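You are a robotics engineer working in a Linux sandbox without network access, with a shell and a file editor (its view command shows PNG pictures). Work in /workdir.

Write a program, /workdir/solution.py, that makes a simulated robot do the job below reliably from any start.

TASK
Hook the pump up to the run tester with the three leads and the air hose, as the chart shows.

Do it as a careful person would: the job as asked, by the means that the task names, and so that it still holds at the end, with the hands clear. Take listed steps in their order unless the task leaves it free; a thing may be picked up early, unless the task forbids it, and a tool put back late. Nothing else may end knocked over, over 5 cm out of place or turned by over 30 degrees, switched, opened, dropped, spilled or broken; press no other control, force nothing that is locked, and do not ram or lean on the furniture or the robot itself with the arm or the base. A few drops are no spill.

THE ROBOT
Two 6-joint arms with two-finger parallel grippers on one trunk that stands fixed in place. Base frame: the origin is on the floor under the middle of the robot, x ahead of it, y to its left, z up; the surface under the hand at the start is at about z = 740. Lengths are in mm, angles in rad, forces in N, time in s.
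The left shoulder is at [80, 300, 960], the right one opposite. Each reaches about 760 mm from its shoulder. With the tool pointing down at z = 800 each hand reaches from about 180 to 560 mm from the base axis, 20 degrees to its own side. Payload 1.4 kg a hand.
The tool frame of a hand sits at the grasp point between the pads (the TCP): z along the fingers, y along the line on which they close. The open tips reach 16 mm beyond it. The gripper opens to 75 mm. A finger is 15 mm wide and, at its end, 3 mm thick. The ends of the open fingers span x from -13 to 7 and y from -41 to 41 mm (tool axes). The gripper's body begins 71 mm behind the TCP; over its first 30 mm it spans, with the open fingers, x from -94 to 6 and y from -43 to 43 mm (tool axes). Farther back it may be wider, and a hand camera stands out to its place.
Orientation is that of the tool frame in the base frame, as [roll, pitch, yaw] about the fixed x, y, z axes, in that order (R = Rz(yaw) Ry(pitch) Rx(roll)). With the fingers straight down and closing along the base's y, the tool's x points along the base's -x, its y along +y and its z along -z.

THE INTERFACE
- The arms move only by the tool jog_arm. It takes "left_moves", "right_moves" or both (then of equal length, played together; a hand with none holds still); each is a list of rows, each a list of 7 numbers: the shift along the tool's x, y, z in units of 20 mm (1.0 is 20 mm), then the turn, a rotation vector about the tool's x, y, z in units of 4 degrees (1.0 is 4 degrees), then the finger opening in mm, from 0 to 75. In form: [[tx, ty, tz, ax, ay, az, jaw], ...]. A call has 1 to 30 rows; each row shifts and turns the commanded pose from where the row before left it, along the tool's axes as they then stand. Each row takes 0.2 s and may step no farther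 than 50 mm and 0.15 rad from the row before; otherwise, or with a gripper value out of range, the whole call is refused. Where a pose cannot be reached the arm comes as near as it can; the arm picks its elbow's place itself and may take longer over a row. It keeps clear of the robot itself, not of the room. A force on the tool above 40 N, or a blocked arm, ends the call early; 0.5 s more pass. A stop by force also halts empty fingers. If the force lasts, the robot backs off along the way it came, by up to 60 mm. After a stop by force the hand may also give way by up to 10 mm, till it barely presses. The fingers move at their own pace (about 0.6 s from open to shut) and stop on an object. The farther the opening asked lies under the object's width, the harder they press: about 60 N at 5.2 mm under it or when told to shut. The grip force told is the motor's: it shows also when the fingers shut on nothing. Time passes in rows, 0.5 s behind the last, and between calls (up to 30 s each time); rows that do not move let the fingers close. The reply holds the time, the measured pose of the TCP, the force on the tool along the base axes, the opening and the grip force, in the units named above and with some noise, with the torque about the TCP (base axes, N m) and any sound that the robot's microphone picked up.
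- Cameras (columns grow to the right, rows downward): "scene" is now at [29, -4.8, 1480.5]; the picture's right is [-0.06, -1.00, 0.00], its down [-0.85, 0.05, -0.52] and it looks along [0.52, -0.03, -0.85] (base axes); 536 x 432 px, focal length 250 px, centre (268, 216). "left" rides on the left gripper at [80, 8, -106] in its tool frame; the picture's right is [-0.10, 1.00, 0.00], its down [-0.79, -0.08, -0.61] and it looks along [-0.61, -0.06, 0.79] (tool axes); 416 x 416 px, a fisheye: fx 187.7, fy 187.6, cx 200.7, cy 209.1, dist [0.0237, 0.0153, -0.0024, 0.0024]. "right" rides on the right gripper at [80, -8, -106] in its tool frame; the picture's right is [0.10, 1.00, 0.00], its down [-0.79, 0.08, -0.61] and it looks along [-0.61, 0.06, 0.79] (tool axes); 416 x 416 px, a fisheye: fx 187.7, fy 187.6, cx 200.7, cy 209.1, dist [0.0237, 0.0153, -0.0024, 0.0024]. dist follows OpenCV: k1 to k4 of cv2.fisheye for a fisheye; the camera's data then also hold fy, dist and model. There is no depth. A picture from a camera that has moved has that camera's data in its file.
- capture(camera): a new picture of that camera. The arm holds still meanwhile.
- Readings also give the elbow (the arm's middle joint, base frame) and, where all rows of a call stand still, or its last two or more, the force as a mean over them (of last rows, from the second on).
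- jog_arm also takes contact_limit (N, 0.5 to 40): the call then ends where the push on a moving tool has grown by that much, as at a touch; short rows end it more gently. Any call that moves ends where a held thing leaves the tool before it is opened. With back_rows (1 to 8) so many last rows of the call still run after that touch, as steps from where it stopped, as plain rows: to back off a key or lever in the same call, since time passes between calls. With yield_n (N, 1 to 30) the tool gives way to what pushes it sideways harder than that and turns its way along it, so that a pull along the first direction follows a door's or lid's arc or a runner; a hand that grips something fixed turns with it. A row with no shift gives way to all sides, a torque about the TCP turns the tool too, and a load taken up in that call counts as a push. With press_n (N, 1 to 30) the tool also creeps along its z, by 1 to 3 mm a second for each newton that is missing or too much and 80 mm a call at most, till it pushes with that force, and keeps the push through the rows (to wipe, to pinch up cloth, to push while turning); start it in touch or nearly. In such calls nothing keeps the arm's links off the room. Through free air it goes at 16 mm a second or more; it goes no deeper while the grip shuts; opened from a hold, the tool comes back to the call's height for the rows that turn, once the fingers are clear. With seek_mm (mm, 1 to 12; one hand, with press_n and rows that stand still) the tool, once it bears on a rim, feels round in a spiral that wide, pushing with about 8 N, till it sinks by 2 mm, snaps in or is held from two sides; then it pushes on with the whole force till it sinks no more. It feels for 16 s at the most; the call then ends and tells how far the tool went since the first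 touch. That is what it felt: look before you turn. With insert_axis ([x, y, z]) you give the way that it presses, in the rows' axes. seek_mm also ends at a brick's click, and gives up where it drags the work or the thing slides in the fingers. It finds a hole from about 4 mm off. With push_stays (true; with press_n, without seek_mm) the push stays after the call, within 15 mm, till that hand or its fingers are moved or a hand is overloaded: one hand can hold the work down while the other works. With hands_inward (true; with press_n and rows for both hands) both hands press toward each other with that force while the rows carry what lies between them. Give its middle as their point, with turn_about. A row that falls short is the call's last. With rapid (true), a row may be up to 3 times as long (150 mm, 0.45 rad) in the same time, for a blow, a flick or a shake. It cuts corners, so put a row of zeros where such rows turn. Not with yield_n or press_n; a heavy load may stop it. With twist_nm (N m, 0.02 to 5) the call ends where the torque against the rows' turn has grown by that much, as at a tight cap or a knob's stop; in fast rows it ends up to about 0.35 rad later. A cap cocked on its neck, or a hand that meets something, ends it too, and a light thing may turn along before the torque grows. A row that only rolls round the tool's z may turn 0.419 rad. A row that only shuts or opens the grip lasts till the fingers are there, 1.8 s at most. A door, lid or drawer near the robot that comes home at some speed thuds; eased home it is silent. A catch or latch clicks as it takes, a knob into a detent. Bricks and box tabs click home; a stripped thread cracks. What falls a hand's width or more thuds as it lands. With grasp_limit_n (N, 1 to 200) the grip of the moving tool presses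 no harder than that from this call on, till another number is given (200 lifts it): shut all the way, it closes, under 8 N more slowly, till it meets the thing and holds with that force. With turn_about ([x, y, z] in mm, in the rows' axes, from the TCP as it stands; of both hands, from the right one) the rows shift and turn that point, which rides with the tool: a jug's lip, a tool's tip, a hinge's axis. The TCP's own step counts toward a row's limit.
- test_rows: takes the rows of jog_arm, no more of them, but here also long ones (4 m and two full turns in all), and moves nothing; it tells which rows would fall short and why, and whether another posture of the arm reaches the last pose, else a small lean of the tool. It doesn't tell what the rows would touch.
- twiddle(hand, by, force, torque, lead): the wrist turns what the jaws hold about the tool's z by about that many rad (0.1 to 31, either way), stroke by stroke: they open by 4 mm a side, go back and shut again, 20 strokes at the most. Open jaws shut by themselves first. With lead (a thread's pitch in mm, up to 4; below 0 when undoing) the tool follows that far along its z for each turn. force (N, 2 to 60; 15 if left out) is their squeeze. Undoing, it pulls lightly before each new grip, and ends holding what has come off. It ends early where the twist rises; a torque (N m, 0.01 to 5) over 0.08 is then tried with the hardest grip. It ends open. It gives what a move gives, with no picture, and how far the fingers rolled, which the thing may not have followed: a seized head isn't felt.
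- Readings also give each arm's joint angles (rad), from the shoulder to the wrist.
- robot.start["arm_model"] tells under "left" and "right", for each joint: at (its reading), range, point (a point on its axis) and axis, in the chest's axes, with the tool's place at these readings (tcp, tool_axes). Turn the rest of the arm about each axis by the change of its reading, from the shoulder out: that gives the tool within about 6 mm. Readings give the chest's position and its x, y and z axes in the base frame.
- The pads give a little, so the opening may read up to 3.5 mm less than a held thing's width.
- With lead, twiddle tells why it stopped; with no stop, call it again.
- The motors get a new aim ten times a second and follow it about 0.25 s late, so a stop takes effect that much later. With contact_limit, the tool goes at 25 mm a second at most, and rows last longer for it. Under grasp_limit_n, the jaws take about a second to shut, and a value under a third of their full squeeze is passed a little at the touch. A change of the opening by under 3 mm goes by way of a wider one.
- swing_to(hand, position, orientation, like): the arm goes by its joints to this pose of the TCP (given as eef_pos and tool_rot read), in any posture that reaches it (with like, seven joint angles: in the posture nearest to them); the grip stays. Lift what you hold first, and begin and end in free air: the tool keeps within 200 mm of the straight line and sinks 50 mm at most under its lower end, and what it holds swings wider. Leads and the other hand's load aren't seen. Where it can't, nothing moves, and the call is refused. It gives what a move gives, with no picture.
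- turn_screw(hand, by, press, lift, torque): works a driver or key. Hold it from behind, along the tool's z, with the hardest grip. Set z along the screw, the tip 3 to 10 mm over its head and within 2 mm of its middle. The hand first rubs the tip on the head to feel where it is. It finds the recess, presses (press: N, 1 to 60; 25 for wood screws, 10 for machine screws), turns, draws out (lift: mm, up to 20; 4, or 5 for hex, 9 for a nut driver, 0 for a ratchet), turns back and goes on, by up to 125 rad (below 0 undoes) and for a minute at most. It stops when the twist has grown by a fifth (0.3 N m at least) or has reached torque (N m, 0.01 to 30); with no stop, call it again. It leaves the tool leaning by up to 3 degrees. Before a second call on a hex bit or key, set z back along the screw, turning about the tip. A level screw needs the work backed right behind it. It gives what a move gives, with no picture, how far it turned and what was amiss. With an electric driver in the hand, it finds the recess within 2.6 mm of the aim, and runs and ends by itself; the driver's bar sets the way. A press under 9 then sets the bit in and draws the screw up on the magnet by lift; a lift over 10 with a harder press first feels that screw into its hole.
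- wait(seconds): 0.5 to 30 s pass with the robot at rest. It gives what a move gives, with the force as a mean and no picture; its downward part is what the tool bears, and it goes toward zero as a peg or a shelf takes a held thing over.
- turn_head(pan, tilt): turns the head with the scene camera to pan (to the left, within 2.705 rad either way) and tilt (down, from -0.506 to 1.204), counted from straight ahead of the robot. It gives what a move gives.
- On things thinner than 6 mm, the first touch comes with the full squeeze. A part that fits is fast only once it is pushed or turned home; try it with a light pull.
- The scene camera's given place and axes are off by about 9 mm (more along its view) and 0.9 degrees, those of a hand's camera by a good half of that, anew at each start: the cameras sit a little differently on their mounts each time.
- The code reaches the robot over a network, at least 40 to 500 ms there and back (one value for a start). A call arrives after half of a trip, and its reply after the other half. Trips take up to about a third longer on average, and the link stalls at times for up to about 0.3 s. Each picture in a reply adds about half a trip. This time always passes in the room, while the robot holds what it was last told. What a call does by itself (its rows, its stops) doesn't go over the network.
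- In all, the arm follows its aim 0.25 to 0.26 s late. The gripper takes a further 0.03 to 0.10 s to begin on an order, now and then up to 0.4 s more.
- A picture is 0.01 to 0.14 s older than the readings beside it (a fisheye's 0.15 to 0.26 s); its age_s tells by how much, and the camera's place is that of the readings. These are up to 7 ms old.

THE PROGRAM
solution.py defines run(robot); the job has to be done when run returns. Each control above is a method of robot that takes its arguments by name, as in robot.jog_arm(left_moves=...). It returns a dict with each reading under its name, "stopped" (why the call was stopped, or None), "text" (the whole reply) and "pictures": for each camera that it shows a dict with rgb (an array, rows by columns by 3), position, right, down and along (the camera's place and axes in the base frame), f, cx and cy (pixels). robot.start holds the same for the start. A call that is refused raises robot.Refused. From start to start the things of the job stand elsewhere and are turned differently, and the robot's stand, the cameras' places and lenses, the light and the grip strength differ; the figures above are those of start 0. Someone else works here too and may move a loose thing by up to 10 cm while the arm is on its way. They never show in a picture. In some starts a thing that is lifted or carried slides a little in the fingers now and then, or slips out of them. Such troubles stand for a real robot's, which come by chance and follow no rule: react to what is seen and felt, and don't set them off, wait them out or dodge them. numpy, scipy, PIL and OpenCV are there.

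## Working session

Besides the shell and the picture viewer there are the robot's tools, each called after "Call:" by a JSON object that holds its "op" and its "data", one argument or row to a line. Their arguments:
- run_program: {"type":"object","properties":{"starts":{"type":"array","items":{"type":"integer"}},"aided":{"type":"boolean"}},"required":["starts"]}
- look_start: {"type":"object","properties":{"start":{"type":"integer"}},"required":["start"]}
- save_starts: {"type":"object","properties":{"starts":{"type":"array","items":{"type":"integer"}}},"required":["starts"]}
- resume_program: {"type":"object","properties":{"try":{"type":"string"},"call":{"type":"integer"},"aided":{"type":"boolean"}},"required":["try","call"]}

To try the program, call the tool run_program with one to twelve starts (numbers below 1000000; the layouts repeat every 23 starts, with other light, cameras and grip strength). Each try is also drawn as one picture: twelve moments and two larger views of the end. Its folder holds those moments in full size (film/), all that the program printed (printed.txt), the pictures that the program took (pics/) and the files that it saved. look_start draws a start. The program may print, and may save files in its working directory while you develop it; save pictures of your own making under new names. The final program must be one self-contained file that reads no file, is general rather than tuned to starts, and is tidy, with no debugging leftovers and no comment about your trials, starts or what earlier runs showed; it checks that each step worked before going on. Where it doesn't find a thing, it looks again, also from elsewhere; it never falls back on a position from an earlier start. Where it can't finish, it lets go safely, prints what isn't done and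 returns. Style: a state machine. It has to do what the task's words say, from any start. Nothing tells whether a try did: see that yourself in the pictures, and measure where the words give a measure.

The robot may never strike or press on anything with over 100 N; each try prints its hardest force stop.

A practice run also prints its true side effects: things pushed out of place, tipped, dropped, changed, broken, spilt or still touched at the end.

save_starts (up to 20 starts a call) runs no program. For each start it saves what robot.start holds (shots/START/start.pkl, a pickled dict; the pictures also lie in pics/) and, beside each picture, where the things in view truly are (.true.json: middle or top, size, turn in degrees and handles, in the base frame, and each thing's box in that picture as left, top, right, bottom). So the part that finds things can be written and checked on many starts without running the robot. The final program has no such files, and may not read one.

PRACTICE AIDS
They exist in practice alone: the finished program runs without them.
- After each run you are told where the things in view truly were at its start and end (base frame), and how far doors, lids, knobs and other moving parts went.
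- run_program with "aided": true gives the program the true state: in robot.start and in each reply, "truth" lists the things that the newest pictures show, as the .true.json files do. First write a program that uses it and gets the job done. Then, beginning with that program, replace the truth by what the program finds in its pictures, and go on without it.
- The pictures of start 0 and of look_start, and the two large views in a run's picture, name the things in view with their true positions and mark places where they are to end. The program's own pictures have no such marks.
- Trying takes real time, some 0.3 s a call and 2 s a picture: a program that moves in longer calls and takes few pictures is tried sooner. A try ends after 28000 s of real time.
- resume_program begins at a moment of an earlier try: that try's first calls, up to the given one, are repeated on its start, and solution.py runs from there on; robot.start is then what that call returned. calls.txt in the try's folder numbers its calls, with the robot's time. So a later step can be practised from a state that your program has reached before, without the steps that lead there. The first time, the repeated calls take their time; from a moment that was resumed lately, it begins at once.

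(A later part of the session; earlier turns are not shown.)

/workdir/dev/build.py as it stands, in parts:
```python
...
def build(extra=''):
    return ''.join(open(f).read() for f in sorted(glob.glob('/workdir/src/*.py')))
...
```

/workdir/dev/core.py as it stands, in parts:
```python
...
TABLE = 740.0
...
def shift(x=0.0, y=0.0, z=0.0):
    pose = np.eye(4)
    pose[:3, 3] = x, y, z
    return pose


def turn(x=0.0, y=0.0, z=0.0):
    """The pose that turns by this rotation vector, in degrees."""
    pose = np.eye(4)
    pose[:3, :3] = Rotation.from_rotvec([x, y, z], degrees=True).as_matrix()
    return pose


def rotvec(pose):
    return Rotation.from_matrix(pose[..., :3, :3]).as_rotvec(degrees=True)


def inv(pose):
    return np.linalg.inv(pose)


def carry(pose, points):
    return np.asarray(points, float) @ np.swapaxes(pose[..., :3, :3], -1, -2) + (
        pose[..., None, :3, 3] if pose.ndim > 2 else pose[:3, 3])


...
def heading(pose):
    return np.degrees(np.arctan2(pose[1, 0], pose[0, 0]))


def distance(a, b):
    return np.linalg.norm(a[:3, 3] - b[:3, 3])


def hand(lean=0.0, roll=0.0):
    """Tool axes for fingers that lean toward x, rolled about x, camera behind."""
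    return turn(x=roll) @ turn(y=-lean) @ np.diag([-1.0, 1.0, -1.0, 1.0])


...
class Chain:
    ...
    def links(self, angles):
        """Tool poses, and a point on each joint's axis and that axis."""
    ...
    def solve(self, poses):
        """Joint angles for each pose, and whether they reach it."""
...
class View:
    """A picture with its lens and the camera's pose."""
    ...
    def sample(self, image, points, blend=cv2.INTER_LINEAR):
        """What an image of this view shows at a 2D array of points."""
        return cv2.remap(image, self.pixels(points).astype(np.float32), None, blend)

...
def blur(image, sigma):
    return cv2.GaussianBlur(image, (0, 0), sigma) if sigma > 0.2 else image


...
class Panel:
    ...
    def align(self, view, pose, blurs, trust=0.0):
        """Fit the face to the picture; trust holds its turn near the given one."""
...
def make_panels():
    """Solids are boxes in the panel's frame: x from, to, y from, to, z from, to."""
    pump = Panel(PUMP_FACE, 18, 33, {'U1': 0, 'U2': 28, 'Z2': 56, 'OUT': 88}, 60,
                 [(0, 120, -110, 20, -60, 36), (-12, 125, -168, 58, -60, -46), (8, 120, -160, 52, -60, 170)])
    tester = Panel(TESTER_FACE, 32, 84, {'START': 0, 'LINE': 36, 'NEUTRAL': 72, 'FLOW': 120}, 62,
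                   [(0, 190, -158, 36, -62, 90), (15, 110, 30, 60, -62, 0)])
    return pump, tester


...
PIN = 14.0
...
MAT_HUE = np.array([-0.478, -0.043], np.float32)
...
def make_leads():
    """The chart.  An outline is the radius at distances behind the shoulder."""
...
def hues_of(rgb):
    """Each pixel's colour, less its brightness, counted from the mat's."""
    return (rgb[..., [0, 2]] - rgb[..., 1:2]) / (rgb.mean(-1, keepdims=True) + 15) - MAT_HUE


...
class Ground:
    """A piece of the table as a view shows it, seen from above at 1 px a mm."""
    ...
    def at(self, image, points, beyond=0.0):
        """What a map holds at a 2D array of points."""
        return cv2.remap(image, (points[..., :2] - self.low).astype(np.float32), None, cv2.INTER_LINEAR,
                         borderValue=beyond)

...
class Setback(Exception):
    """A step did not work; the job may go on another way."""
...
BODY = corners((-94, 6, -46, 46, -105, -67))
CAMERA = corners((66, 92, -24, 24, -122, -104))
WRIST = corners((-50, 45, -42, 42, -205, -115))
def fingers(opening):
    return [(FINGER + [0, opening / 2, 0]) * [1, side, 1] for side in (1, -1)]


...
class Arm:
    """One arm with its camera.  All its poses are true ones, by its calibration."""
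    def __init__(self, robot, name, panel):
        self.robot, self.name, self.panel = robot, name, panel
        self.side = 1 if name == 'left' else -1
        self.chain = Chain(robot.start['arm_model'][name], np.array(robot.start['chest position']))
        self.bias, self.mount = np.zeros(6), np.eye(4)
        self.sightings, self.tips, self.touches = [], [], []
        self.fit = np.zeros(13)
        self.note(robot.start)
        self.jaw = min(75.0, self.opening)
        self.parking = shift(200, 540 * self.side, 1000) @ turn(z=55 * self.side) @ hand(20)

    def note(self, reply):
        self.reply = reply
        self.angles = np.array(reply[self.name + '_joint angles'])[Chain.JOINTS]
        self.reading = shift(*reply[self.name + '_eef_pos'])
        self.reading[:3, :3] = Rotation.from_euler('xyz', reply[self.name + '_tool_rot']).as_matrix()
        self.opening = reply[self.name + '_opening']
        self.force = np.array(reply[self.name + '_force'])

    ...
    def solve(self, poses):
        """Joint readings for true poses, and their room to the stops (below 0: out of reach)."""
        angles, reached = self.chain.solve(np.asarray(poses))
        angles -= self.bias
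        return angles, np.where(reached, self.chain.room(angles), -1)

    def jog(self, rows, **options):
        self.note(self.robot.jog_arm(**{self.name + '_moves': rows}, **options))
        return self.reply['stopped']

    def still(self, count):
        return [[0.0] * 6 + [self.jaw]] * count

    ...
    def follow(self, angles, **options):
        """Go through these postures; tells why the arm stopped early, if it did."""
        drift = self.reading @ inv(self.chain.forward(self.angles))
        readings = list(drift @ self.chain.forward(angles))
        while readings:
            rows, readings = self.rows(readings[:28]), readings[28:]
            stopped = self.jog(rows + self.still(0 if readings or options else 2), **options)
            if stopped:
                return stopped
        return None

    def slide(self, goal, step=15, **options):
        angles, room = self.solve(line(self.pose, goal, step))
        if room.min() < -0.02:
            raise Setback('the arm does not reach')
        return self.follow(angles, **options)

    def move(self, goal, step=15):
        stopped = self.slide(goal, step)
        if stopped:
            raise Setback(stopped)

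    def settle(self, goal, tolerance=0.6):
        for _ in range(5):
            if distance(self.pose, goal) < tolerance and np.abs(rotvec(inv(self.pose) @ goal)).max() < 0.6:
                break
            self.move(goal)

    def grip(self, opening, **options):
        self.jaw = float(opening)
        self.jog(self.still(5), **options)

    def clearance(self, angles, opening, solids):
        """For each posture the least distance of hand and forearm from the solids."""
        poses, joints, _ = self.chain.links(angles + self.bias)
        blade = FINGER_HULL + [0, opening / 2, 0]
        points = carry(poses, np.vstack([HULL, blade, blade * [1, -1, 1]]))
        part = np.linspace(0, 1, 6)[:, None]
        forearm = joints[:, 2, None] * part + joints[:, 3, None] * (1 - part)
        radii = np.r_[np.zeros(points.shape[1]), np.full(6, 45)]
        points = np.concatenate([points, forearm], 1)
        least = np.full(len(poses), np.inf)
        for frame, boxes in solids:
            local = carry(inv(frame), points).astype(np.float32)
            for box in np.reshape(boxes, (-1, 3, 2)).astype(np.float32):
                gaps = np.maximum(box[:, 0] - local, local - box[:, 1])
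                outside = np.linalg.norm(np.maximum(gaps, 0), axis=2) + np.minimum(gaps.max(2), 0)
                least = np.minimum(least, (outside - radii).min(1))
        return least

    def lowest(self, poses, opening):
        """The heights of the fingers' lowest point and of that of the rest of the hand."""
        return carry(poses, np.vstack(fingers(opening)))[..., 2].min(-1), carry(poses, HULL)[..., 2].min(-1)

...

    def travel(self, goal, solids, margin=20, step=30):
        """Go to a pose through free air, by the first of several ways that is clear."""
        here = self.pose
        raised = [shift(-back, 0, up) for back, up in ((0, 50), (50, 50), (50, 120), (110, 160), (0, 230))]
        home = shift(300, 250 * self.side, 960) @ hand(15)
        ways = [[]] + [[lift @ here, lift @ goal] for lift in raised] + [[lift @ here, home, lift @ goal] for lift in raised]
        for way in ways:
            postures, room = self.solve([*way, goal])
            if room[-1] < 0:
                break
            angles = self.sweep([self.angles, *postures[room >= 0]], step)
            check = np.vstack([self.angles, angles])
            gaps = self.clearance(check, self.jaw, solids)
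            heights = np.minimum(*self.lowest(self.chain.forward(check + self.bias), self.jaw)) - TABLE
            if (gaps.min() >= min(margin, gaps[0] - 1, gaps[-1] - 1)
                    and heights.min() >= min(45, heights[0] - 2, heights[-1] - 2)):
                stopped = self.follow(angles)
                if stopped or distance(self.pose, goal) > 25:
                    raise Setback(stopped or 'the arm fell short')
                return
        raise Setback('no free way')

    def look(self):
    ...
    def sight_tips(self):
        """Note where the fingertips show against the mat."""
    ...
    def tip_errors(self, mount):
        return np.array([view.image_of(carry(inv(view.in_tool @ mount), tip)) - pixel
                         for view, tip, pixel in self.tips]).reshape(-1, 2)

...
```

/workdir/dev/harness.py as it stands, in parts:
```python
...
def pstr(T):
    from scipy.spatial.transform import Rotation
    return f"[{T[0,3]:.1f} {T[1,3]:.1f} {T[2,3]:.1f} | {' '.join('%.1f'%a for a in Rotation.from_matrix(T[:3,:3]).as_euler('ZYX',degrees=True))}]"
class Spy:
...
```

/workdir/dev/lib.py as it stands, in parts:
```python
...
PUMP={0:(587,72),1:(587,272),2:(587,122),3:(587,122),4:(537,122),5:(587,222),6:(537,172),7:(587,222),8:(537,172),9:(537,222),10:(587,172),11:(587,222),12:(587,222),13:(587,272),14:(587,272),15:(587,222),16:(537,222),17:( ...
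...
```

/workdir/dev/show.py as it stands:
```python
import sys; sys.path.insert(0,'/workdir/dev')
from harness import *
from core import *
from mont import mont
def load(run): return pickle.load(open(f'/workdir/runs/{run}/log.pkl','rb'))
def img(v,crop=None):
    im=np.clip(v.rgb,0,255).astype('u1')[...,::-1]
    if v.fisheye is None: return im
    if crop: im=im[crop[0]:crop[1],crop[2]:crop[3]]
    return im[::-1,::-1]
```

View /workdir/v/a.png

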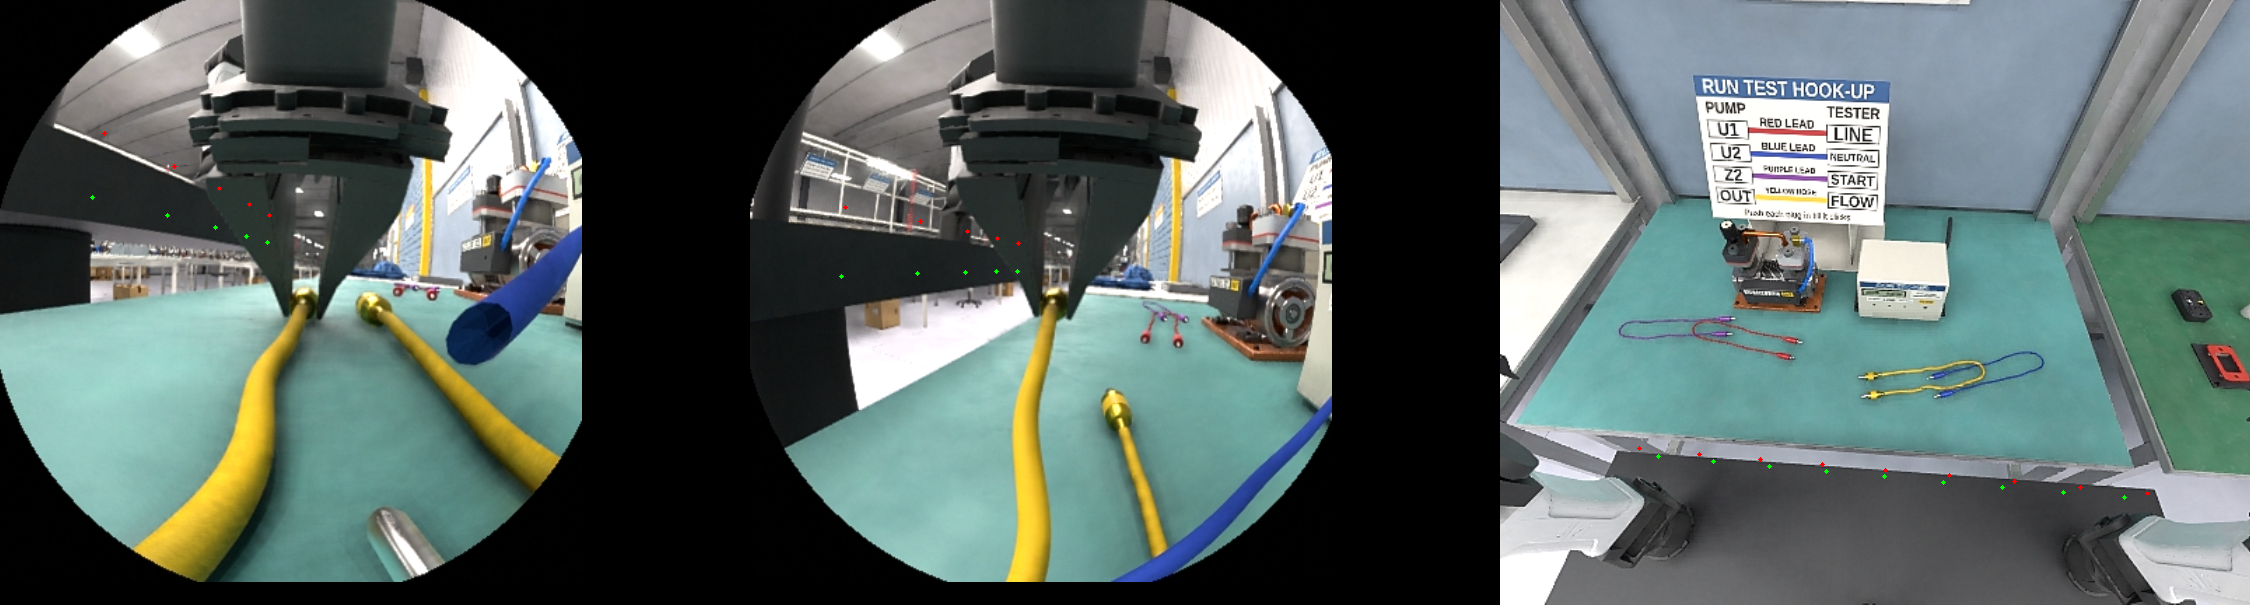

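```bash
cd /workdir && cat >> src/d_plugs.py <<'E'

    def trace(self, lead, plug):
        """Poses along the cable behind a plug, each with the length of cable up to it."""
        tint = blur(lead.tint(self.hues), 1)
        pose, found = plug @ shift(-34), []
        bends = [turn(z=angle) for angle in range(-36, 37, 6)]
        for length in range(42, 360, 8):
            ahead = np.array([carry(pose @ bend, [[-4, 0, 0], [-8, 0, 0], [-12, 0, 0]]) for bend in bends])
            shares = self.at(tint, ahead).mean(1) - 0.02 * np.abs(np.arange(-6, 7))
            pose = pose @ bends[shares.argmax()] @ shift(-8)
            found.append((length, pose, shares.max() > 0.2))
            if not any(held for *_, held in found[-3:]):
                break
        return [(length, pose) for length, pose, held in found if held]


def top_edge(view, balance, lead, plug):
    """How far above its expected place a held plug's upper edge shows, or None."""
    heights, across = np.mgrid[8:-8:-0.25, -2.5:2.6:1]
    front = -5 if lead.radius > 7 else 0
    points = np.stack([np.full(heights.shape, front), across, heights + lead.radius], -1)
    hues = hues_of(np.maximum(view.sample(view.rgb, carry(plug, points), cv2.INTER_CUBIC), 0) * balance)
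    colour = np.add(lead.hue, MAT_HUE)
    share = ((hues + MAT_HUE) @ colour).mean(1) / (colour @ colour)
    rise = share[8:] - share[:-8]
    if rise.max() < 0.12:
        return None
    first = np.argmax(rise > 0.6 * rise.max())
    return heights[first + rise[first:first + 8].argmax() + 4, 0]
E
cat > src/f_plan.py <<'E'


# ----------------------------------------------------------------- planning

LEAN = 47
LEAD_REACH = 440
ROBOT = np.eye(4), [(-150, 145, -430, 430, 795, 872), (-20, 130, 235, 365, 870, 1010), (-20, 130, -365, -235, 870, 1010)]
SPOTS = np.array([shift(x, y, TABLE) @ turn(z=angle) for x in range(250, 480, 28) for y in range(-420, 480, 35)
                  for angle in range(-60, 61, 30)])


@dataclass
class Plan:
    """A grasp and what follows it: 'plug' it in, 'move' it to the target, or 'pull' its cable there."""
    kind: str
    cost: float
    arm: Arm
    plug: np.ndarray
    handle: np.ndarray
    radius: float
    grasp: np.ndarray
    opening: float
    target: np.ndarray = None


def grasp_for(radius, opening, lean, roll=0, flip=0):
    """The tool in a lying plug's frame: fingertips on the table, beside the middle of its body."""
    axes = turn(z=flip) @ hand(lean, roll)
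    up = (turn(z=flip) @ turn(x=roll))[:3, 2]
    low = carry(axes, np.vstack(fingers(opening)))[:, 2].min()
    return shift(*([-12 - 16 * axes[0, 2], 0, 0] - up * (radius + low) / up[2])) @ axes


def strain(arm, poses, opening, solids, margin=5):
    """The cost of going down to each pose: high near joint stops and solids, infinite beyond."""
    cost = np.zeros(len(poses))
    for height in (0, 45):
        able = np.flatnonzero(np.isfinite(cost))
        if len(able):
            angles, room = arm.solve(shift(z=height) @ poses[able])
            gaps = np.full(len(able), -1.0)
            gaps[room > 0.05] = arm.clearance(angles[room > 0.05], opening, solids)
            cost[able] += np.where(gaps < margin, np.inf,
                                   60 * np.maximum(0, 0.25 - room) + 2.5 * np.maximum(0, 14 - gaps))
    return cost


def crowding(ground, handle, radius, opening):
    """From 0 to 1: how much else lies where the fingertips would come down and close."""
    along, across = np.mgrid[-22:-1:2, radius + 2:opening / 2 + 4.1:1]
    shares = [ground.at(ground.things, carry(handle, np.stack([along, side * across, 0 * along], -1))).mean()
              for side in (1, -1)]
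    return min(1.0, 2.5 * max(shares))


class Planner:
    """Chooses how to take up a plug.  Each arm serves the sockets of its own panel."""

    def __init__(self, arms, solids):
        grasp = shift(z=6.5) @ grasp_for(6.5, 24, LEAN)
        self.arms = arms
        self.spot_strain = {arm: strain(arm, SPOTS @ grasp, 24, solids, 25) for arm in arms}
        self.failures = []

    def penalty(self, kind, plug):
        return 45 * sum(kind == failed and distance(plug, place) < 45 for failed, place in self.failures)

    def spots(self, lead, scene, plug, takers):
        """For each spot, how poor a place it is to lay this plug."""
        outline = carry(SPOTS, [[x, 0, 0] for x in (8, -12, -30)])
        cost = sum(weight * np.maximum(0, 36 - scene.at(space, outline).min(1))
                   for weight, space in ((2.0, scene.space(lead)), (0.5, scene.space())))
        cost[scene.at(scene.space(lead), outline).min(1) < 8] = np.inf
        cost += 0.04 * np.linalg.norm(SPOTS[:, :2, 3] - plug[:2, 3], axis=1)
        for arm in lead.plugged:
            anchor = arm.panel.socket(lead.labels[self.arms.index(arm)])
            cost += np.maximum(0, np.linalg.norm(SPOTS[:, :3, 3] - anchor[:3, 3], axis=1) - LEAD_REACH) * 4
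        ease = np.min([self.spot_strain[arm] + 0.02 * np.abs(SPOTS[:, 1, 3] - arm.panel.pose[1, 3]) for arm in takers], 0)
        return cost + np.where(np.isfinite(ease), ease, 120 + 0.2 * np.abs(SPOTS[:, 1, 3]))

    def choose(self, lead, plugs, arms, ground, scene, solids):
        """The cheapest plan for any of these plugs with any of these arms, or None."""
        takers = [arm for arm in self.arms if arm not in lead.plugged]
        plans = []
        for plug in plugs:
            for arm in (arm for arm in arms if arm in takers):
                for lean, play in product((LEAN, LEAN + 3), (7, 11)):
                    opening = 2 * lead.radius + play
                    grasp = grasp_for(lead.radius, opening, lean)
                    cost = (strain(arm, np.array([plug @ grasp]), opening, solids)[0] + (lean - LEAN) - play / 2
                            + 70 * crowding(ground, plug, lead.radius, opening) + self.penalty('plug', plug))
                    plans.append(Plan('plug', cost, arm, plug, plug, lead.radius, grasp, opening))
        for plug, kind in product(plugs, ('move', 'pull')):
            base = {'move': 25, 'pull': 110}[kind] + self.penalty(kind, plug)
            if min((plan.cost for plan in plans), default=np.inf) < base + 5:
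                continue
            spots = self.spots(lead, scene, plug, takers)
            gaps = np.linalg.norm(SPOTS[:, :2, 3] - plug[:2, 3], axis=1)
            if kind == 'move':
                handles = [(plug, lead.radius, spots + 100 * (gaps < 20))]
            else:
                radius = lead.outline[1][-1]
                handles = [(shift(z=radius - lead.radius) @ pose @ shift(12), radius,
                            0.3 * spots + 0.08 * length + 1.5 * np.abs(gaps - length - 110))
                           for length, pose in ground.trace(lead, plug)[1::3]]
            for (handle, radius, costs), arm in product(handles, arms):
                plans += self.transfers(kind, base + costs, arm, plug, handle, radius, ground, solids)
        best = min(plans, key=lambda plan: plan.cost, default=None)
        return best if best and np.isfinite(best.cost) else None

    @staticmethod
    def transfers(kind, costs, arm, plug, handle, radius, ground, solids):
        """The best ways for one arm to take a handle and put it on one of the spots."""
        ways = list(product((0, 25, -20, LEAN), (0, 18, -18) if kind == 'move' else (0,), (0, 180)))
        opening = 2 * radius + (8 if kind == 'move' else 14)
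        grasps = np.array([grasp_for(radius, opening, *way) for way in ways])
        taking = (strain(arm, handle @ grasps, opening, solids) + [abs(roll) * 2 + abs(lean) / 20 for lean, roll, _ in ways]
                  + 45 * crowding(ground, handle, radius, opening))
        near = np.linalg.norm(SPOTS[:, :2, 3] - arm.chain.point[0, :2], axis=1) < 620
        spots = np.argsort(np.where(near, costs, np.inf))[:60 if kind == 'move' else 15]
        plans = []
        for way in np.argsort(taking)[:5 if kind == 'move' else 1]:
            if np.isfinite(taking[way]):
                targets = shift(z=radius) @ SPOTS[spots]
                total = taking[way] + costs[spots] + strain(arm, targets @ grasps[way], opening, solids, 15)
                total += 0.05 * np.abs(rotvec(inv(handle) @ targets)[:, 2])
                plans.append(Plan(kind, total.min(), arm, plug, handle, radius, grasps[way], opening,
                                  targets[total.argmin()]))
        return plans
E
cat > src/g_job.py <<'E'


# ------------------------------------------------------------------ the job

class Job:
    """The state machine.  Each state is a method that returns the next one."""
    TABLE_AREA = (130, -700), (720, 700)
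    MOST_SETBACKS = 9
    MOST_MOVES = 60

    def __init__(self, robot):
        self.robot = robot
        self.panels = make_panels()
        self.arms = [Arm(robot, name, panel) for name, panel in zip(('left', 'right'), self.panels)]
        self.leads = make_leads()
        self.scene_fix = np.eye(4)
        self.scene = self.planner = self.lead = self.plan = None
        self.moves = 0

    def run(self):
        state = self.find_panels
        while state:
            try:
                state = state()
            except (Setback, self.robot.Refused) as trouble:
                print(f'{state.__name__}: {trouble}')
                state = self.recover if self.planner and state != self.recover else self.give_up

    # what the states share

    def label(self, lead, arm):
        return lead.labels[self.arms.index(arm)]

    def solids(self):
        plugs = [(arm.panel.socket(self.label(lead, arm)), [(-38, 0, -8, 8, -8, 8)])
                 for lead in self.leads for arm in lead.plugged]
        return [ROBOT, *((panel.pose, panel.solids) for panel in self.panels if panel.pose is not None), *plugs]

    def park(self, *arms):
        for arm in arms or self.arms:
            if distance(arm.pose, arm.parking) > 40:
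                arm.travel(arm.parking, self.solids(), 30, 45)

    def look_over(self):
        view = View(self.robot.capture(camera='scene')['pictures']['scene'])
        view.pose = self.scene_fix @ view.pose
        return view

    def go_to_any(self, arm, poses, costs, margin=25):
        """Go to the cheapest of these poses that the arm reaches in the clear."""
        poses = np.array(poses)
        angles, room = arm.solve(poses)
        able = np.flatnonzero((room > 0.08) & (np.minimum(*arm.lowest(poses, arm.jaw)) > TABLE + 30))
        able = able[arm.clearance(angles[able], arm.jaw, self.solids()) > margin]
        if not len(able):
            return False
        costs = np.array(costs, float) + 6 * np.abs(angles - arm.angles).max(1)
        arm.travel(poses[able[costs[able].argmin()]], self.solids(), margin)
        return True

    def face_panel(self, arm, yaw, lean, roll, slope, margin):
        """Bring the camera as near to the panel as the hand allows, from one direction."""
        panel, ranges = arm.panel, range(160, 340, 15)
        axes = turn(z=heading(panel.pose) + yaw) @ hand(lean, roll)
        eyes = [panel.pose @ shift(*panel.middle) @ turn(z=yaw) @ turn(y=slope) @ shift(-back) for back in ranges]
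        poses = [shift(*eye[:3, 3] - carry(axes, EYE)) @ axes for eye in eyes]
        return self.go_to_any(arm, poses, ranges, margin)

    def look_down(self, arm, place, heights):
        """The table about a place, as the hand's camera sees it from above."""
        ways = list(product(range(-150, 181, 30), (0, 12), heights, (10, 45, 90, 140)))
        poses = [shift(*place, TABLE) @ turn(z=yaw) @ shift(*[-back, 0, height] - carry(hand(lean), EYE)) @ hand(lean)
                 for yaw, lean, height, back in ways if back < 0.6 * height]
        costs = [0.15 * height + 60 * back / height + 150 * self.hidden(carry(pose, EYE), place)
                 for pose, (_, _, height, back) in zip(poses, (way for way in ways if way[3] < 0.6 * way[2]))]
        if not self.go_to_any(arm, poses, costs, 18):
            raise Setback('no view of the plug')
        reach = 300 if heights[0] < 200 else 380
        ground = Ground(arm.look(), np.subtract(place, reach), np.add(place, reach), self.solids()[1:])
        arm.balance = ground.balance
        return ground

    def hidden(self, eye, place):
        """Whether a panel's housing stands in the line of sight."""
        sight = np.linspace(eye, [*place, TABLE + 7], 12)[:-2]
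        return any(((local > box[:, 0] - 8) & (local < box[:, 1] + 8)).all(1).any() for panel in self.panels
                   for local in [carry(inv(panel.pose), sight)] for box in np.reshape(panel.solids, (-1, 3, 2)))

    def sight_panel(self, arm, search):
        """Measure the panel with the hand's camera and refit the arm; tells whether it was seen."""
        panel, view = arm.panel, arm.look()
        guess = panel.pose
        if search:
            about = shift(*panel.middle)
            guess = panel.search(view, [guess @ about @ shift(x) @ turn(x=roll) @ inv(about)
                                        for x in range(-30, 31, 15) for roll in (-5, 0, 5)], 60, 45)[1]
        found, match = panel.align(view, guess, (2, 1, 0.5))
        if match > 0.85:
            arm.sightings.append((view.angles, view.reading, inv(view.pose) @ found))
            arm.calibrate()
        return match > 0.85

    # the states

    def find_panels(self):
        for arm in self.arms:
            arm.move(shift(-90, 0, max(0, 930 - arm.pose[2, 3])) @ arm.pose @ turn(y=-10), 35)
            self.park(arm)
        pan, tilt = self.robot.start['head pan, tilt']
        for aside, down in ((0, 0), (0.3, -0.1), (-0.3, -0.1), (0, -0.25)):
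            if aside or down:
                self.robot.turn_head(pan=pan + aside, tilt=tilt + down)
            view = self.look_over()
            found = [panel.search(view, [shift(x, 0, TABLE + panel.height) for x in range(340, 720, 5)], 600, 0)
                     for panel in self.panels]
            if min(score for score, _ in found) > 0.6:
                for panel, (_, pose) in zip(self.panels, found):
                    panel.pose = pose
                self.scene = Ground(view, *self.TABLE_AREA, self.solids()[1:])
                return self.calibrate
        raise Setback('the pump and the tester are not both in sight')

    def calibrate(self):
        first_seen = [panel.pose[:2, 3] for panel in self.panels]
        for arm in self.arms:
            self.calibrate_camera(arm)
            arm.jaw = 75.0
            for direction in ((0, 47, 0, 25), (30, 50, 20, 22), (-25, 42, 20, 32), (-30, 50, -20, 22),
                              (25, 42, -20, 32), (0, 66, 0, 10), (0, 30, 0, 42)):
                unsure = len(arm.sightings) < 2
                if self.face_panel(arm, *direction, 50 if unsure else 25):
                    self.sight_panel(arm, unsure)
            if len(arm.sightings) < 3:
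                raise Setback(f'the {arm.name} hand does not see its panel')
            self.park(arm)
        self.scene_fix = shift(*np.mean([panel.pose[:2, 3] for panel in self.panels], 0) - np.mean(first_seen, 0))
        self.planner = Planner(self.arms, self.solids())
        return self.survey

    def calibrate_camera(self, arm):
        """Find the camera's seat from how the fingertips show against bare mat."""
        places = [(x, arm.side * y) for x in range(260, 420, 30) for y in range(0, 460, 30)]
        space = self.scene.space()
        for _ in range(4):
            patches = np.array([[(x + 25, y + aside) for aside in (-50, 0, 50)] for x, y in places], float)
            costs = -np.minimum(self.scene.at(space, patches).min(1), 70)
            arm.jaw = 70.0
            self.go_to_any(arm, [shift(*place, TABLE + 65) @ hand() for place in places], costs, 45)
            arm.tips = []
            for opening in (70, 45, 22):
                arm.grip(opening)
                arm.sight_tips()
            arm.calibrate()
            if (np.linalg.norm(arm.tip_errors(arm.mount), axis=1) < 1.1).sum() >= 5:
                return
            places = [place for place in places if np.linalg.norm(place - arm.pose[:2, 3]) > 50]

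    def survey(self):
        """Look over the table and settle which plug to take next."""
        self.park()
        self.plan = None
        self.moves += 1
        left = [lead for lead in self.leads if len(lead.plugged) < 2]
        hopeful = [lead for lead in left if lead.setbacks < self.MOST_SETBACKS]
        if not left:
            return self.verify
        if not hopeful or self.moves > self.MOST_MOVES:
            return self.give_up
        self.scene = Ground(self.look_over(), *self.TABLE_AREA, self.solids()[1:])
        plugs = {lead: [pose for score, pose in self.scene.plugs(lead)[:2 - len(lead.plugged)] if score > 0.6]
                 for lead in hopeful}
        if self.lead not in hopeful or self.lead.setbacks % 3 == 2:
            self.lead = min(hopeful, key=lambda lead: self.delay(lead, plugs[lead]))
        if not plugs[self.lead]:
            return self.search
        self.plan = self.planner.choose(self.lead, self.nearest_first(plugs[self.lead]), self.arms, self.scene,
                                        self.scene, self.solids())
        return self.inspect if self.plan else self.search

    def nearest_first(self, plugs):
        """A plug that lies close against a panel goes first, while no cable hangs over it."""
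        tight = [plug for plug in plugs if self.gap(plug) < 45]
        return tight[:1] or plugs

    def gap(self, plug):
        """The distance of a plug's middle from the pump or the tester."""
        return min(np.linalg.norm(np.clip(local, box[:, 0], box[:, 1]) - local) for panel in self.panels
                   for local in [(inv(panel.pose) @ plug @ shift(-12))[:3, 3]]
                   for box in np.reshape(panel.solids, (-1, 3, 2)))

    def delay(self, lead, plugs):
        """Leads near the panels go first; those that are hemmed in or gave trouble go later."""
        return (min((self.gap(plug) for plug in plugs), default=400) + 120 * lead.setbacks - 100 * len(lead.plugged)
                + sum(150 * crowding(self.scene, plug, lead.radius + 1, 2 * lead.radius + 12) for plug in plugs))

    def search(self):
        """Look for the lead's plugs with the hands' cameras, from several places."""
        for arm in self.arms:
            for x, y in ((380, 60), (430, 300), (400, 520)):
                ground = self.look_down(arm, (x, y * arm.side), (240, 280, 320))
                plugs = [pose for score, pose in ground.plugs(self.lead)[:2] if score > 0.55]
                self.plan = self.planner.choose(self.lead, plugs, self.arms, ground, self.scene, self.solids())
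                if self.plan:
                    return self.inspect
            self.park(arm)
        raise Setback(f'no plug of the {self.lead.name} lies within reach')

    def inspect(self):
        """Measure the plug from close by and plan the grasp anew."""
        plug, arm = self.plan.plug, self.plan.arm
        for _ in range(4):
            self.park(self.arms[arm is self.arms[0]])
            middle = plug @ shift(-12)
            ground = self.look_down(arm, middle[:2, 3], (155, 190, 230, 280))
            found = [pose for score, pose in ground.plugs(self.lead) if score > 0.6 and distance(pose, plug) < 150]
            if not found:
                raise Setback(f'the plug of the {self.lead.name} is gone')
            plug = min(found, key=lambda pose: distance(pose @ shift(-12), middle))
            if distance(plug @ shift(-12), middle) > 35:
                continue
            plan = self.planner.choose(self.lead, [plug], self.arms, ground, self.scene, self.solids())
            if not plan:
                raise Setback(f'no way to grasp the {self.lead.name}')
            own = plan if plan.arm is arm else self.planner.choose(self.lead, [plug], [arm], ground, self.scene,
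                                                                    self.solids())
            if own and own.cost < plan.cost + 25:
                self.plan = own
                return self.pick
            arm = plan.arm
        raise Setback(f'the plug of the {self.lead.name} does not hold still')

    def pick(self):
        plan, arm = self.plan, self.plan.arm
        goal = plan.handle @ plan.grasp
        arm.jaw = plan.opening
        arm.travel(shift(z=45) @ goal, self.solids())
        arm.move(shift(z=17) @ goal)
        arm.settle(shift(z=15) @ goal, 1.0, 2)
        arm.touch_down(goal)
        touch = arm.angles, arm.reading, arm.opening
        height = arm.pose[2, 3] - goal[2, 3]
        if height > 7:
            raise Setback('the fingers came down on something')
        arm.grip(0)
        if not max(1.0, 2 * plan.radius - 4) < arm.opening < 2 * plan.radius + 0.3:
            raise Setback(f'the fingers shut to {arm.opening} mm')
        held = inv(plan.handle) @ arm.pose
        if plan.kind == 'plug':
            grasp = grasp_for(plan.radius, 0, np.degrees(np.arctan2(held[0, 2], -held[2, 2])))
            plan.grasp = shift(held[0, 3] - grasp[0, 3]) @ grasp
        arm.holding = True
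        if abs(height) < 5 and plan.kind != 'pull':
            arm.touches.append(touch)
        arm.move(shift(z=50) @ arm.pose)
        return self.present if plan.kind == 'plug' else self.lay_down

    def lay_down(self):
        plan, arm = self.plan, self.plan.arm
        goal = plan.target @ plan.grasp
        arm.travel(plan.target @ shift(-25, 0, 45) @ plan.grasp, self.solids(), step=22)
        arm.move(shift(z=9) @ goal)
        arm.touch_down(goal)
        arm.let_go(plan.opening, shift(z=50))
        if plan.kind == 'move' and distance(plan.plug, plan.target) < 120:
            self.planner.failures.append((plan.kind, plan.plug))
        return self.survey

    def present(self):
        """Hold the plug before its socket, and measure both."""
        plan, arm, panel = self.plan, self.plan.arm, self.plan.arm.panel
        label = self.label(self.lead, arm)
        arm.travel(panel.socket(label) @ shift(-PIN - 35, 0, 35) @ plan.grasp, self.solids(), step=22)
        arm.move(panel.socket(label) @ shift(-PIN - 11) @ plan.grasp)
        view = arm.look()
        found, match = panel.align(view, panel.pose, (1.5, 0.5), 30)
        self.socket = found @ shift(y=-panel.sockets[label])
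        self.socket[:3, 3] += arm.fit[12] / 100 * (self.socket - view.pose)[:3, 3]
        self.socket[:3, :3] = panel.pose[:3, :3]
        if match < 0.7 or distance(self.socket, panel.socket(label)) > 9:
            self.socket = panel.socket(label)
        self.rise = top_edge(view, arm.balance, self.lead, view.pose @ inv(view.in_tool @ arm.mount) @ inv(plan.grasp))
        return self.insert

    def insert(self):
        """Feel the pin into the socket, then push till it clicks."""
        arm, grasp, socket = self.plan.arm, self.plan.grasp, self.socket
        inward = socket[:3, 0]

        def depth():
            return (inv(socket) @ arm.pose @ inv(grasp))[0, 3] + PIN

        for across, up in ((0, 0), (0, 2.5), (0, -2.5), (2.5, 0), (-2.5, 0), (0, 5), (0, -5)):
            arm.settle(socket @ shift(-PIN - 4, across, up) @ grasp, 0.6, 4)
            start, pushed, clicked = depth(), 0, False
            for stroke in (21, 12, 12, 10):
                arm.slide(shift(*inward * stroke) @ arm.pose, 3.5)
                pushed += stroke
                clicked = 'snap' in arm.reply['text'] or 'click' in arm.reply['text']
                if clicked or arm.reply['stopped'] or depth() < 4:
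                    break
            spring = 0 if arm.reply['stopped'] else pushed - (depth() - start)
            if clicked:
                arm.move(shift(*-inward * spring) @ arm.pose, 6)
                return self.release
            arm.move(shift(*-inward * (spring + depth() + 8)) @ arm.pose, 6)
        raise Setback('the plug does not go home')

    def release(self):
        arm = self.plan.arm
        arm.let_go(2 * self.lead.radius + 6, shift(*self.socket[:3, :3] @ [-14, 0, 50]))
        self.lead.plugged.add(arm)
        arm.calibrate()
        return self.survey

    def recover(self):
        """After a setback: put down what is held, get the hands clear and count the trouble."""
        plan = self.plan
        self.lead.setbacks += 1
        if plan:
            self.planner.failures.append((plan.kind, plan.plug))
        for arm in self.arms:
            if arm.holding and arm.opening > 2:
                spots = self.planner.spots(self.lead, self.scene, plan.plug, [arm])
                best = np.argsort(spots)[:150]
                targets = shift(z=plan.radius) @ SPOTS[best]
                plan.target = targets[(spots[best] + strain(arm, targets @ plan.grasp, 20, self.solids(), 15)).argmin()]
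                arm.slide(shift(-20, 0, 30) @ arm.pose)
                self.lay_down()
            elif distance(arm.pose, arm.parking) > 40:
                arm.let_go(max(arm.opening + 6, 16), shift(-10, 0, 45))
        return self.survey

    def verify(self):
        """See that each plug still sits in its socket."""
        for arm in self.arms:
            arm.jaw = 75.0
            if self.face_panel(arm, 0, 30, 0, 42, 25):
                view = arm.look()
                along, across = np.mgrid[-22:-5:2, -3:4:1.5]
                body = np.stack([along, across, 0 * along], -1)
                for lead in self.leads:
                    rgb = view.sample(view.rgb, carry(arm.panel.socket(self.label(lead, arm)), body))
                    if lead.tint(hues_of(rgb * arm.balance)).mean() < 0.3:
                        print(f'verify: the {lead.name} is not in {self.label(lead, arm)}')
                        lead.plugged.discard(arm)
            self.park(arm)
        if any(len(lead.plugged) < 2 for lead in self.leads):
            return self.survey
        print('All eight plugs are home.')
        return None

    def give_up(self):
        for arm in self.arms:
            try:
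                if arm.holding:
                    arm.touch_down(shift(z=TABLE + 16 - arm.pose[2, 3]) @ arm.pose)
                    arm.let_go(30, shift(z=50))
                self.park(arm)
            except (Setback, self.robot.Refused) as trouble:
                print(f'The {arm.name} hand stays where it is: {trouble}')
        for lead, arm in product(self.leads, self.arms):
            if arm not in lead.plugged:
                print(f'Not done: the {lead.name} is not in {self.label(lead, arm)}.')
E
cat > src/z_run.py <<'E'


def run(robot):
    Job(robot).run()
E
python3 - <<'E'
s=open('/workdir/src/e_arm.py').read()
s=s.replace("""    def settle(self, goal, tolerance=0.6):
        for _ in range(5):""","""    def settle(self, goal, tolerance, tries):
        for _ in range(tries):""")
s=s.replace("""    def grip(self, opening, **options):
        self.jaw = float(opening)
        self.jog(self.still(5), **options)
""","""    def touch_down(self, goal):
        \"\"\"Sink to a pose that should put the fingertips on the table, till they touch.\"\"\"
        for _ in range(3):
            self.slide(shift(z=-16) @ goal, 4, contact_limit=7)
            if self.pose[2, 3] < goal[2, 3] + 4:
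                break

    def grip(self, opening):
        self.jaw = float(opening)
        self.jog(self.still(2))

    def let_go(self, opening, away):
        self.grip(opening)
        self.holding = False
        self.move(away @ self.pose)
""")
s=s.replace("        self.note(robot.start)\n","        self.balance, self.holding = np.ones(3, np.float32), False\n        self.note(robot.start)\n")
s=s.replace("CAMERA = corners","EYE = np.array([80.0, 0, -106])\nCAMERA = corners")
s=s.replace("def travel(self, goal, solids, margin=20, step=30)","def travel(self, goal, solids, margin=20, step=36)")
s=s.replace("self.still(0 if readings or options else 2)","self.still(0 if readings or options else 1)")
s=s.replace("        poses, joints, _ = self.chain.links(angles + self.bias)\n","        if not len(angles):\n            return np.zeros(0)\n        poses, joints, _ = self.chain.links(angles + self.bias)\n")
open('/workdir/src/e_arm.py','w').write(s)
s=open('/workdir/src/c_panel.py').read()
s=s.replace("(-12, 125, -168, 58, -60, -46)","(-10, 125, -162, 62, -60, -46)")
open('/workdir/src/c_panel.py','w').write(s)
E
cat > dev/trace.py <<'E'
"dev wrapper: runs core.Job with logging"
from harness import *
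import core, copy
from core import *
def slim(v):
    w=copy.copy(v); w.rgb=v.rgb.astype('u1'); w.free=v.free.astype('u1'); return w
def main(robot):
    sys.stdout=open('out.txt','w',buffering=1); spy=Spy(robot); log=[]; t0=time.time(); job=Job(spy); cur=['']
    def pl(p): return f"{p.kind} {p.arm.name} cost {p.cost:.0f} plug {pstr(p.plug)} open {p.opening} lean {np.degrees(np.arcsin(p.grasp[0,2])):.0f} gx {p.grasp[0,3]:.1f} -> {pstr(p.target) if p.target is not None else ''}" if p else 'None'
    def wrap(cls,name,after=None,state=False):
        f=getattr(cls,name)
        def g(s,*a,**k):
            if state: cur[0]=name; print(f'== {name} #{spy.n} t={spy.t:.0f} real={time.time()-t0:.0f}',s.lead.name if s.lead else '')
            try: r=f(s,*a,**k)
            except Exception as e:
                if state and not isinstance(e,Setback): traceback.print_exc(file=sys.stdout)
                raise
            if after: after(s,r,*a)
            return r
        g.__name__=name; setattr(cls,name,g)
    def keep(v,who):
        log.append(dict(tag=cur[0],view=slim(v),who=who,n=spy.n,truth=spy.truth,lead=job.lead and job.lead.name,plan=job.plan and {k:x for k,x in vars(job.plan).items() if k!='arm'},
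             panels=[p.pose for p in job.panels],arms=[dict(mount=a.mount,bias=a.bias,fit=a.fit,pose=a.pose,balance=a.balance,opening=a.opening) for a in job.arms],plugged=[[a.name for a in l.plugged] for l in job.leads]))
    wrap(Arm,'look',lambda s,r:keep(r,s.name)); wrap(Job,'look_over',lambda s,r:keep(r,'scene'))
    for n in ('find_panels','search','lay_down','release','recover','verify','give_up','insert'): wrap(Job,n,None,True)
    wrap(Job,'calibrate',lambda s,r:[print(' ',a.name,len(a.sightings),a.fit,pstr(a.panel.pose),np.abs(a.tip_errors(a.mount)).max(1)) for a in s.arms],True)
    for n in ('survey','inspect'): wrap(Job,n,lambda s,r:print('  plan',pl(s.plan)),True)
    wrap(Job,'pick',lambda s,r:print('  opening',s.plan.arm.opening,'grasp',pstr(s.plan.grasp)),True)
    wrap(Job,'present',lambda s,r:print('  socket',pstr(s.socket),'d',(s.socket-s.plan.arm.panel.socket(s.label(s.lead,s.plan.arm)))[:3,3],'rise',s.rise),True)
    wrap(Panel,'align',lambda s,r,*a:cur[0]=='present' and print('  match %.2f'%r[1]))
    wrap(Arm,'touch_down',lambda s,r,goal:print('  touch',(s.pose-goal)[:3,3],rotvec(inv(goal)@s.pose)))
    def slid(s,r,*a):
        if cur[0]=='insert': print('   #%d'%spy.n,pstr(inv(job.socket)@s.pose@inv(job.plan.grasp)),s.force,s.opening)
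    wrap(Arm,'slide',slid)
    try: job.run()
    except Exception: traceback.print_exc(file=sys.stdout)
    finally:
        msg=f"real {time.time()-t0:.0f} calls {spy.n} pics {spy.npic} plugged {[len(l.plugged) for l in job.leads]} setbacks {[l.setbacks for l in job.leads]} moves {job.moves}"
        print(msg); pickle.dump(log,open('log.pkl','wb')); sys.stdout.close(); sys.stdout=sys.__stdout__; print(msg)
E
cat > dev/mk.sh <<'E'
#!/bin/bash
cd /workdir; python3 dev/build.py
cat > solution.py <<'F'
import sys; sys.path.insert(0,'/workdir/dev')
import trace_job
def run(robot): trace_job.main(robot)
F
echo "# $(md5sum dev/core.py)" >> solution.py
E
mv dev/trace.py dev/trace_job.py; chmod +x dev/mk.sh; dev/mk.sh; python3 -m pyflakes dev/core.py 2>&1 | head; cd dev; cat > t16.py <<'E'
from show import *
import glob
from lib import PUMP
for f in sorted(glob.glob('../runs/004_*/log.pkl')):
    i=int(f.split('start')[1].split('/')[0]); L=pickle.load(open(f,'rb'))
    if i not in (1,2,5,7,9,12): continue
    class R: start=pickle.load(open(f'../shots/{i}/start.pkl','rb'))
    job=Job(R); v=View([e for e in L if e['cam']=='scene'][0]['pic']); d=[]
    for p,o in zip(job.panels,((-53,48),(-57,-240))):
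        s,T=p.search(v,[shift(x,0,TABLE+p.height) for x in range(PUMP[i][0]-100,PUMP[i][0],4)],600,0)
        p.pose=shift(PUMP[i][0]+o[0],PUMP[i][1]+o[1],TABLE+p.height); d.append(p.pose[:3,3]-T[:3,3])
    v.pose=shift(*np.mean(d,0))@v.pose
    t0=time.time(); job.planner=Planner(job.arms,job.solids()); job.scene=g=Ground(v,*job.TABLE_AREA,job.solids()[1:]); print(i,time.time()-t0)
    for l in job.leads:
        P=[p for s,p in g.plugs(l)[:2]]; t0=time.time(); p=job.planner.choose(l,job.nearest_first(P),job.arms,g,g,job.solids())
        print('  ',l.name,'%.0f'%job.delay(l,P),p and f"{p.kind} {p.arm.name} cost {p.cost:.0f} plug {pstr(p.plug)} h {pstr(p.handle) if p.kind=='pull' else ''} lean {np.degrees(np.arcsin(p.grasp[0,2])):.0f} -> {pstr(p.target) if p.target is not None else ''}",'%.1fs'%(time.time()-t0))
E
python3 t16.py
```

```text
python3.13: No module named pyflakes
1 2.6434643268585205
   red lead 246 plug left cost 71 plug [407.7 217.4 746.5 | -99.0 0.0 0.0] h  lean 47 ->  2.0s
   blue lead 440 plug right cost 64 plug [344.1 -128.3 746.5 | 109.0 0.0 0.0] h  lean 47 ->  2.5s
   purple lead 330 move left cost 79 plug [500.3 386.4 746.5 | -83.0 0.0 0.0] h  lean 20 -> [362.0 350.0 746.5 | -60.0 0.0 0.0] 0.8s
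   air hose 265 plug right cost 40 plug [330.7 26.8 748.0 | 104.0 0.0 0.0] h  lean 47 ->  2.5s
12 2.400736093521118
   red lead 273 move left cost 71 plug [349.7 351.5 746.5 | -127.0 0.0 0.0] h  lean 0 -> [306.0 315.0 746.5 | -60.0 0.0 0.0] 1.6s
   blue lead 241 plug right cost 40 plug [384.7 -29.4 746.5 | 79.0 0.0 0.0] h  lean 47 ->  2.5s
   purple lead 365 move left cost 83 plug [580.4 385.6 746.5 | -75.0 0.0 0.0] h  lean 25 -> [446.0 280.0 746.5 | -60.0 0.0 0.0] 1.5s
   air hose 317 move left cost 135 plug [500.0 -132.5 748.0 | 120.0 0.0 0.0] h  lean -47 -> [334.0 -35.0 748.0 | 60.0 0.0 0.0] 0.9s
2 2.438141345977783
   red lead 406 plug left cost 64 plug [403.5 135.9 746.5 | -100.0 0.0 0.0] h  lean 47 ->  2.5s
   blue lead 247 None 0.5s
   purple lead 335 plug left cost 64 plug [477.4 228.7 746.5 | -85.0 0.0 0.0] h  lean 47 ->  2.0s
   air hose 323 plug right cost 57 plug [347.5 -119.3 748.0 | 103.0 0.0 0.0] h  lean 47 ->  2.5s
5 2.436852216720581
   red lead 380 plug left cost 64 plug [403.5 240.2 746.5 | -81.0 0.0 0.0] h  lean 47 ->  1.9s
   blue lead 235 pull right cost 164 plug [521.7 -35.8 746.5 | 96.0 0.0 0.0] h [525.3 -192.9 742.0 | 102.0 0.0 0.0] lean 47 -> [334.0 -245.0 742.0 | 60.0 0.0 0.0] 1.0s
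   purple lead 358 plug left cost 64 plug [486.8 360.6 746.5 | -58.0 0.0 0.0] h  lean 47 ->  1.6s
   air hose 274 plug right cost 39 plug [337.0 -41.4 748.0 | 118.0 0.0 0.0] h  lean 47 ->  2.6s
7 2.418354034423828
   red lead 375 plug left cost 72 plug [353.1 197.2 746.5 | -100.0 0.0 0.0] h  lean 47 ->  2.4s
   blue lead 280 plug right cost 27 plug [309.9 -64.7 746.5 | 62.0 0.0 0.0] h  lean 47 ->  0.3s
   purple lead 186 move left cost 113 plug [479.0 322.6 746.5 | -124.0 0.0 0.0] h  lean 0 -> [446.0 455.0 746.5 | -60.0 0.0 0.0] 0.8s
   air hose 315 None 0.6s
9 2.2827913761138916
   red lead 326 move left cost 77 plug [350.9 316.3 746.5 | -117.0 0.0 0.0] h  lean -20 -> [334.0 245.0 746.5 | -60.0 0.0 0.0] 1.7s
   blue lead 310 plug right cost 27 plug [248.2 -32.5 746.5 | 119.0 0.0 0.0] h  lean 47 ->  0.4s
   purple lead 366 move left cost 114 plug [509.1 409.0 746.5 | -100.0 0.0 0.0] h  lean 20 -> [446.0 350.0 746.5 | -60.0 0.0 0.0] 1.2s
   air hose 326 move right cost 114 plug [449.9 -112.1 748.0 | 51.0 0.0 0.0] h  lean 47 -> [390.0 -35.0 748.0 | 30.0 0.0 0.0] 0.5s
```

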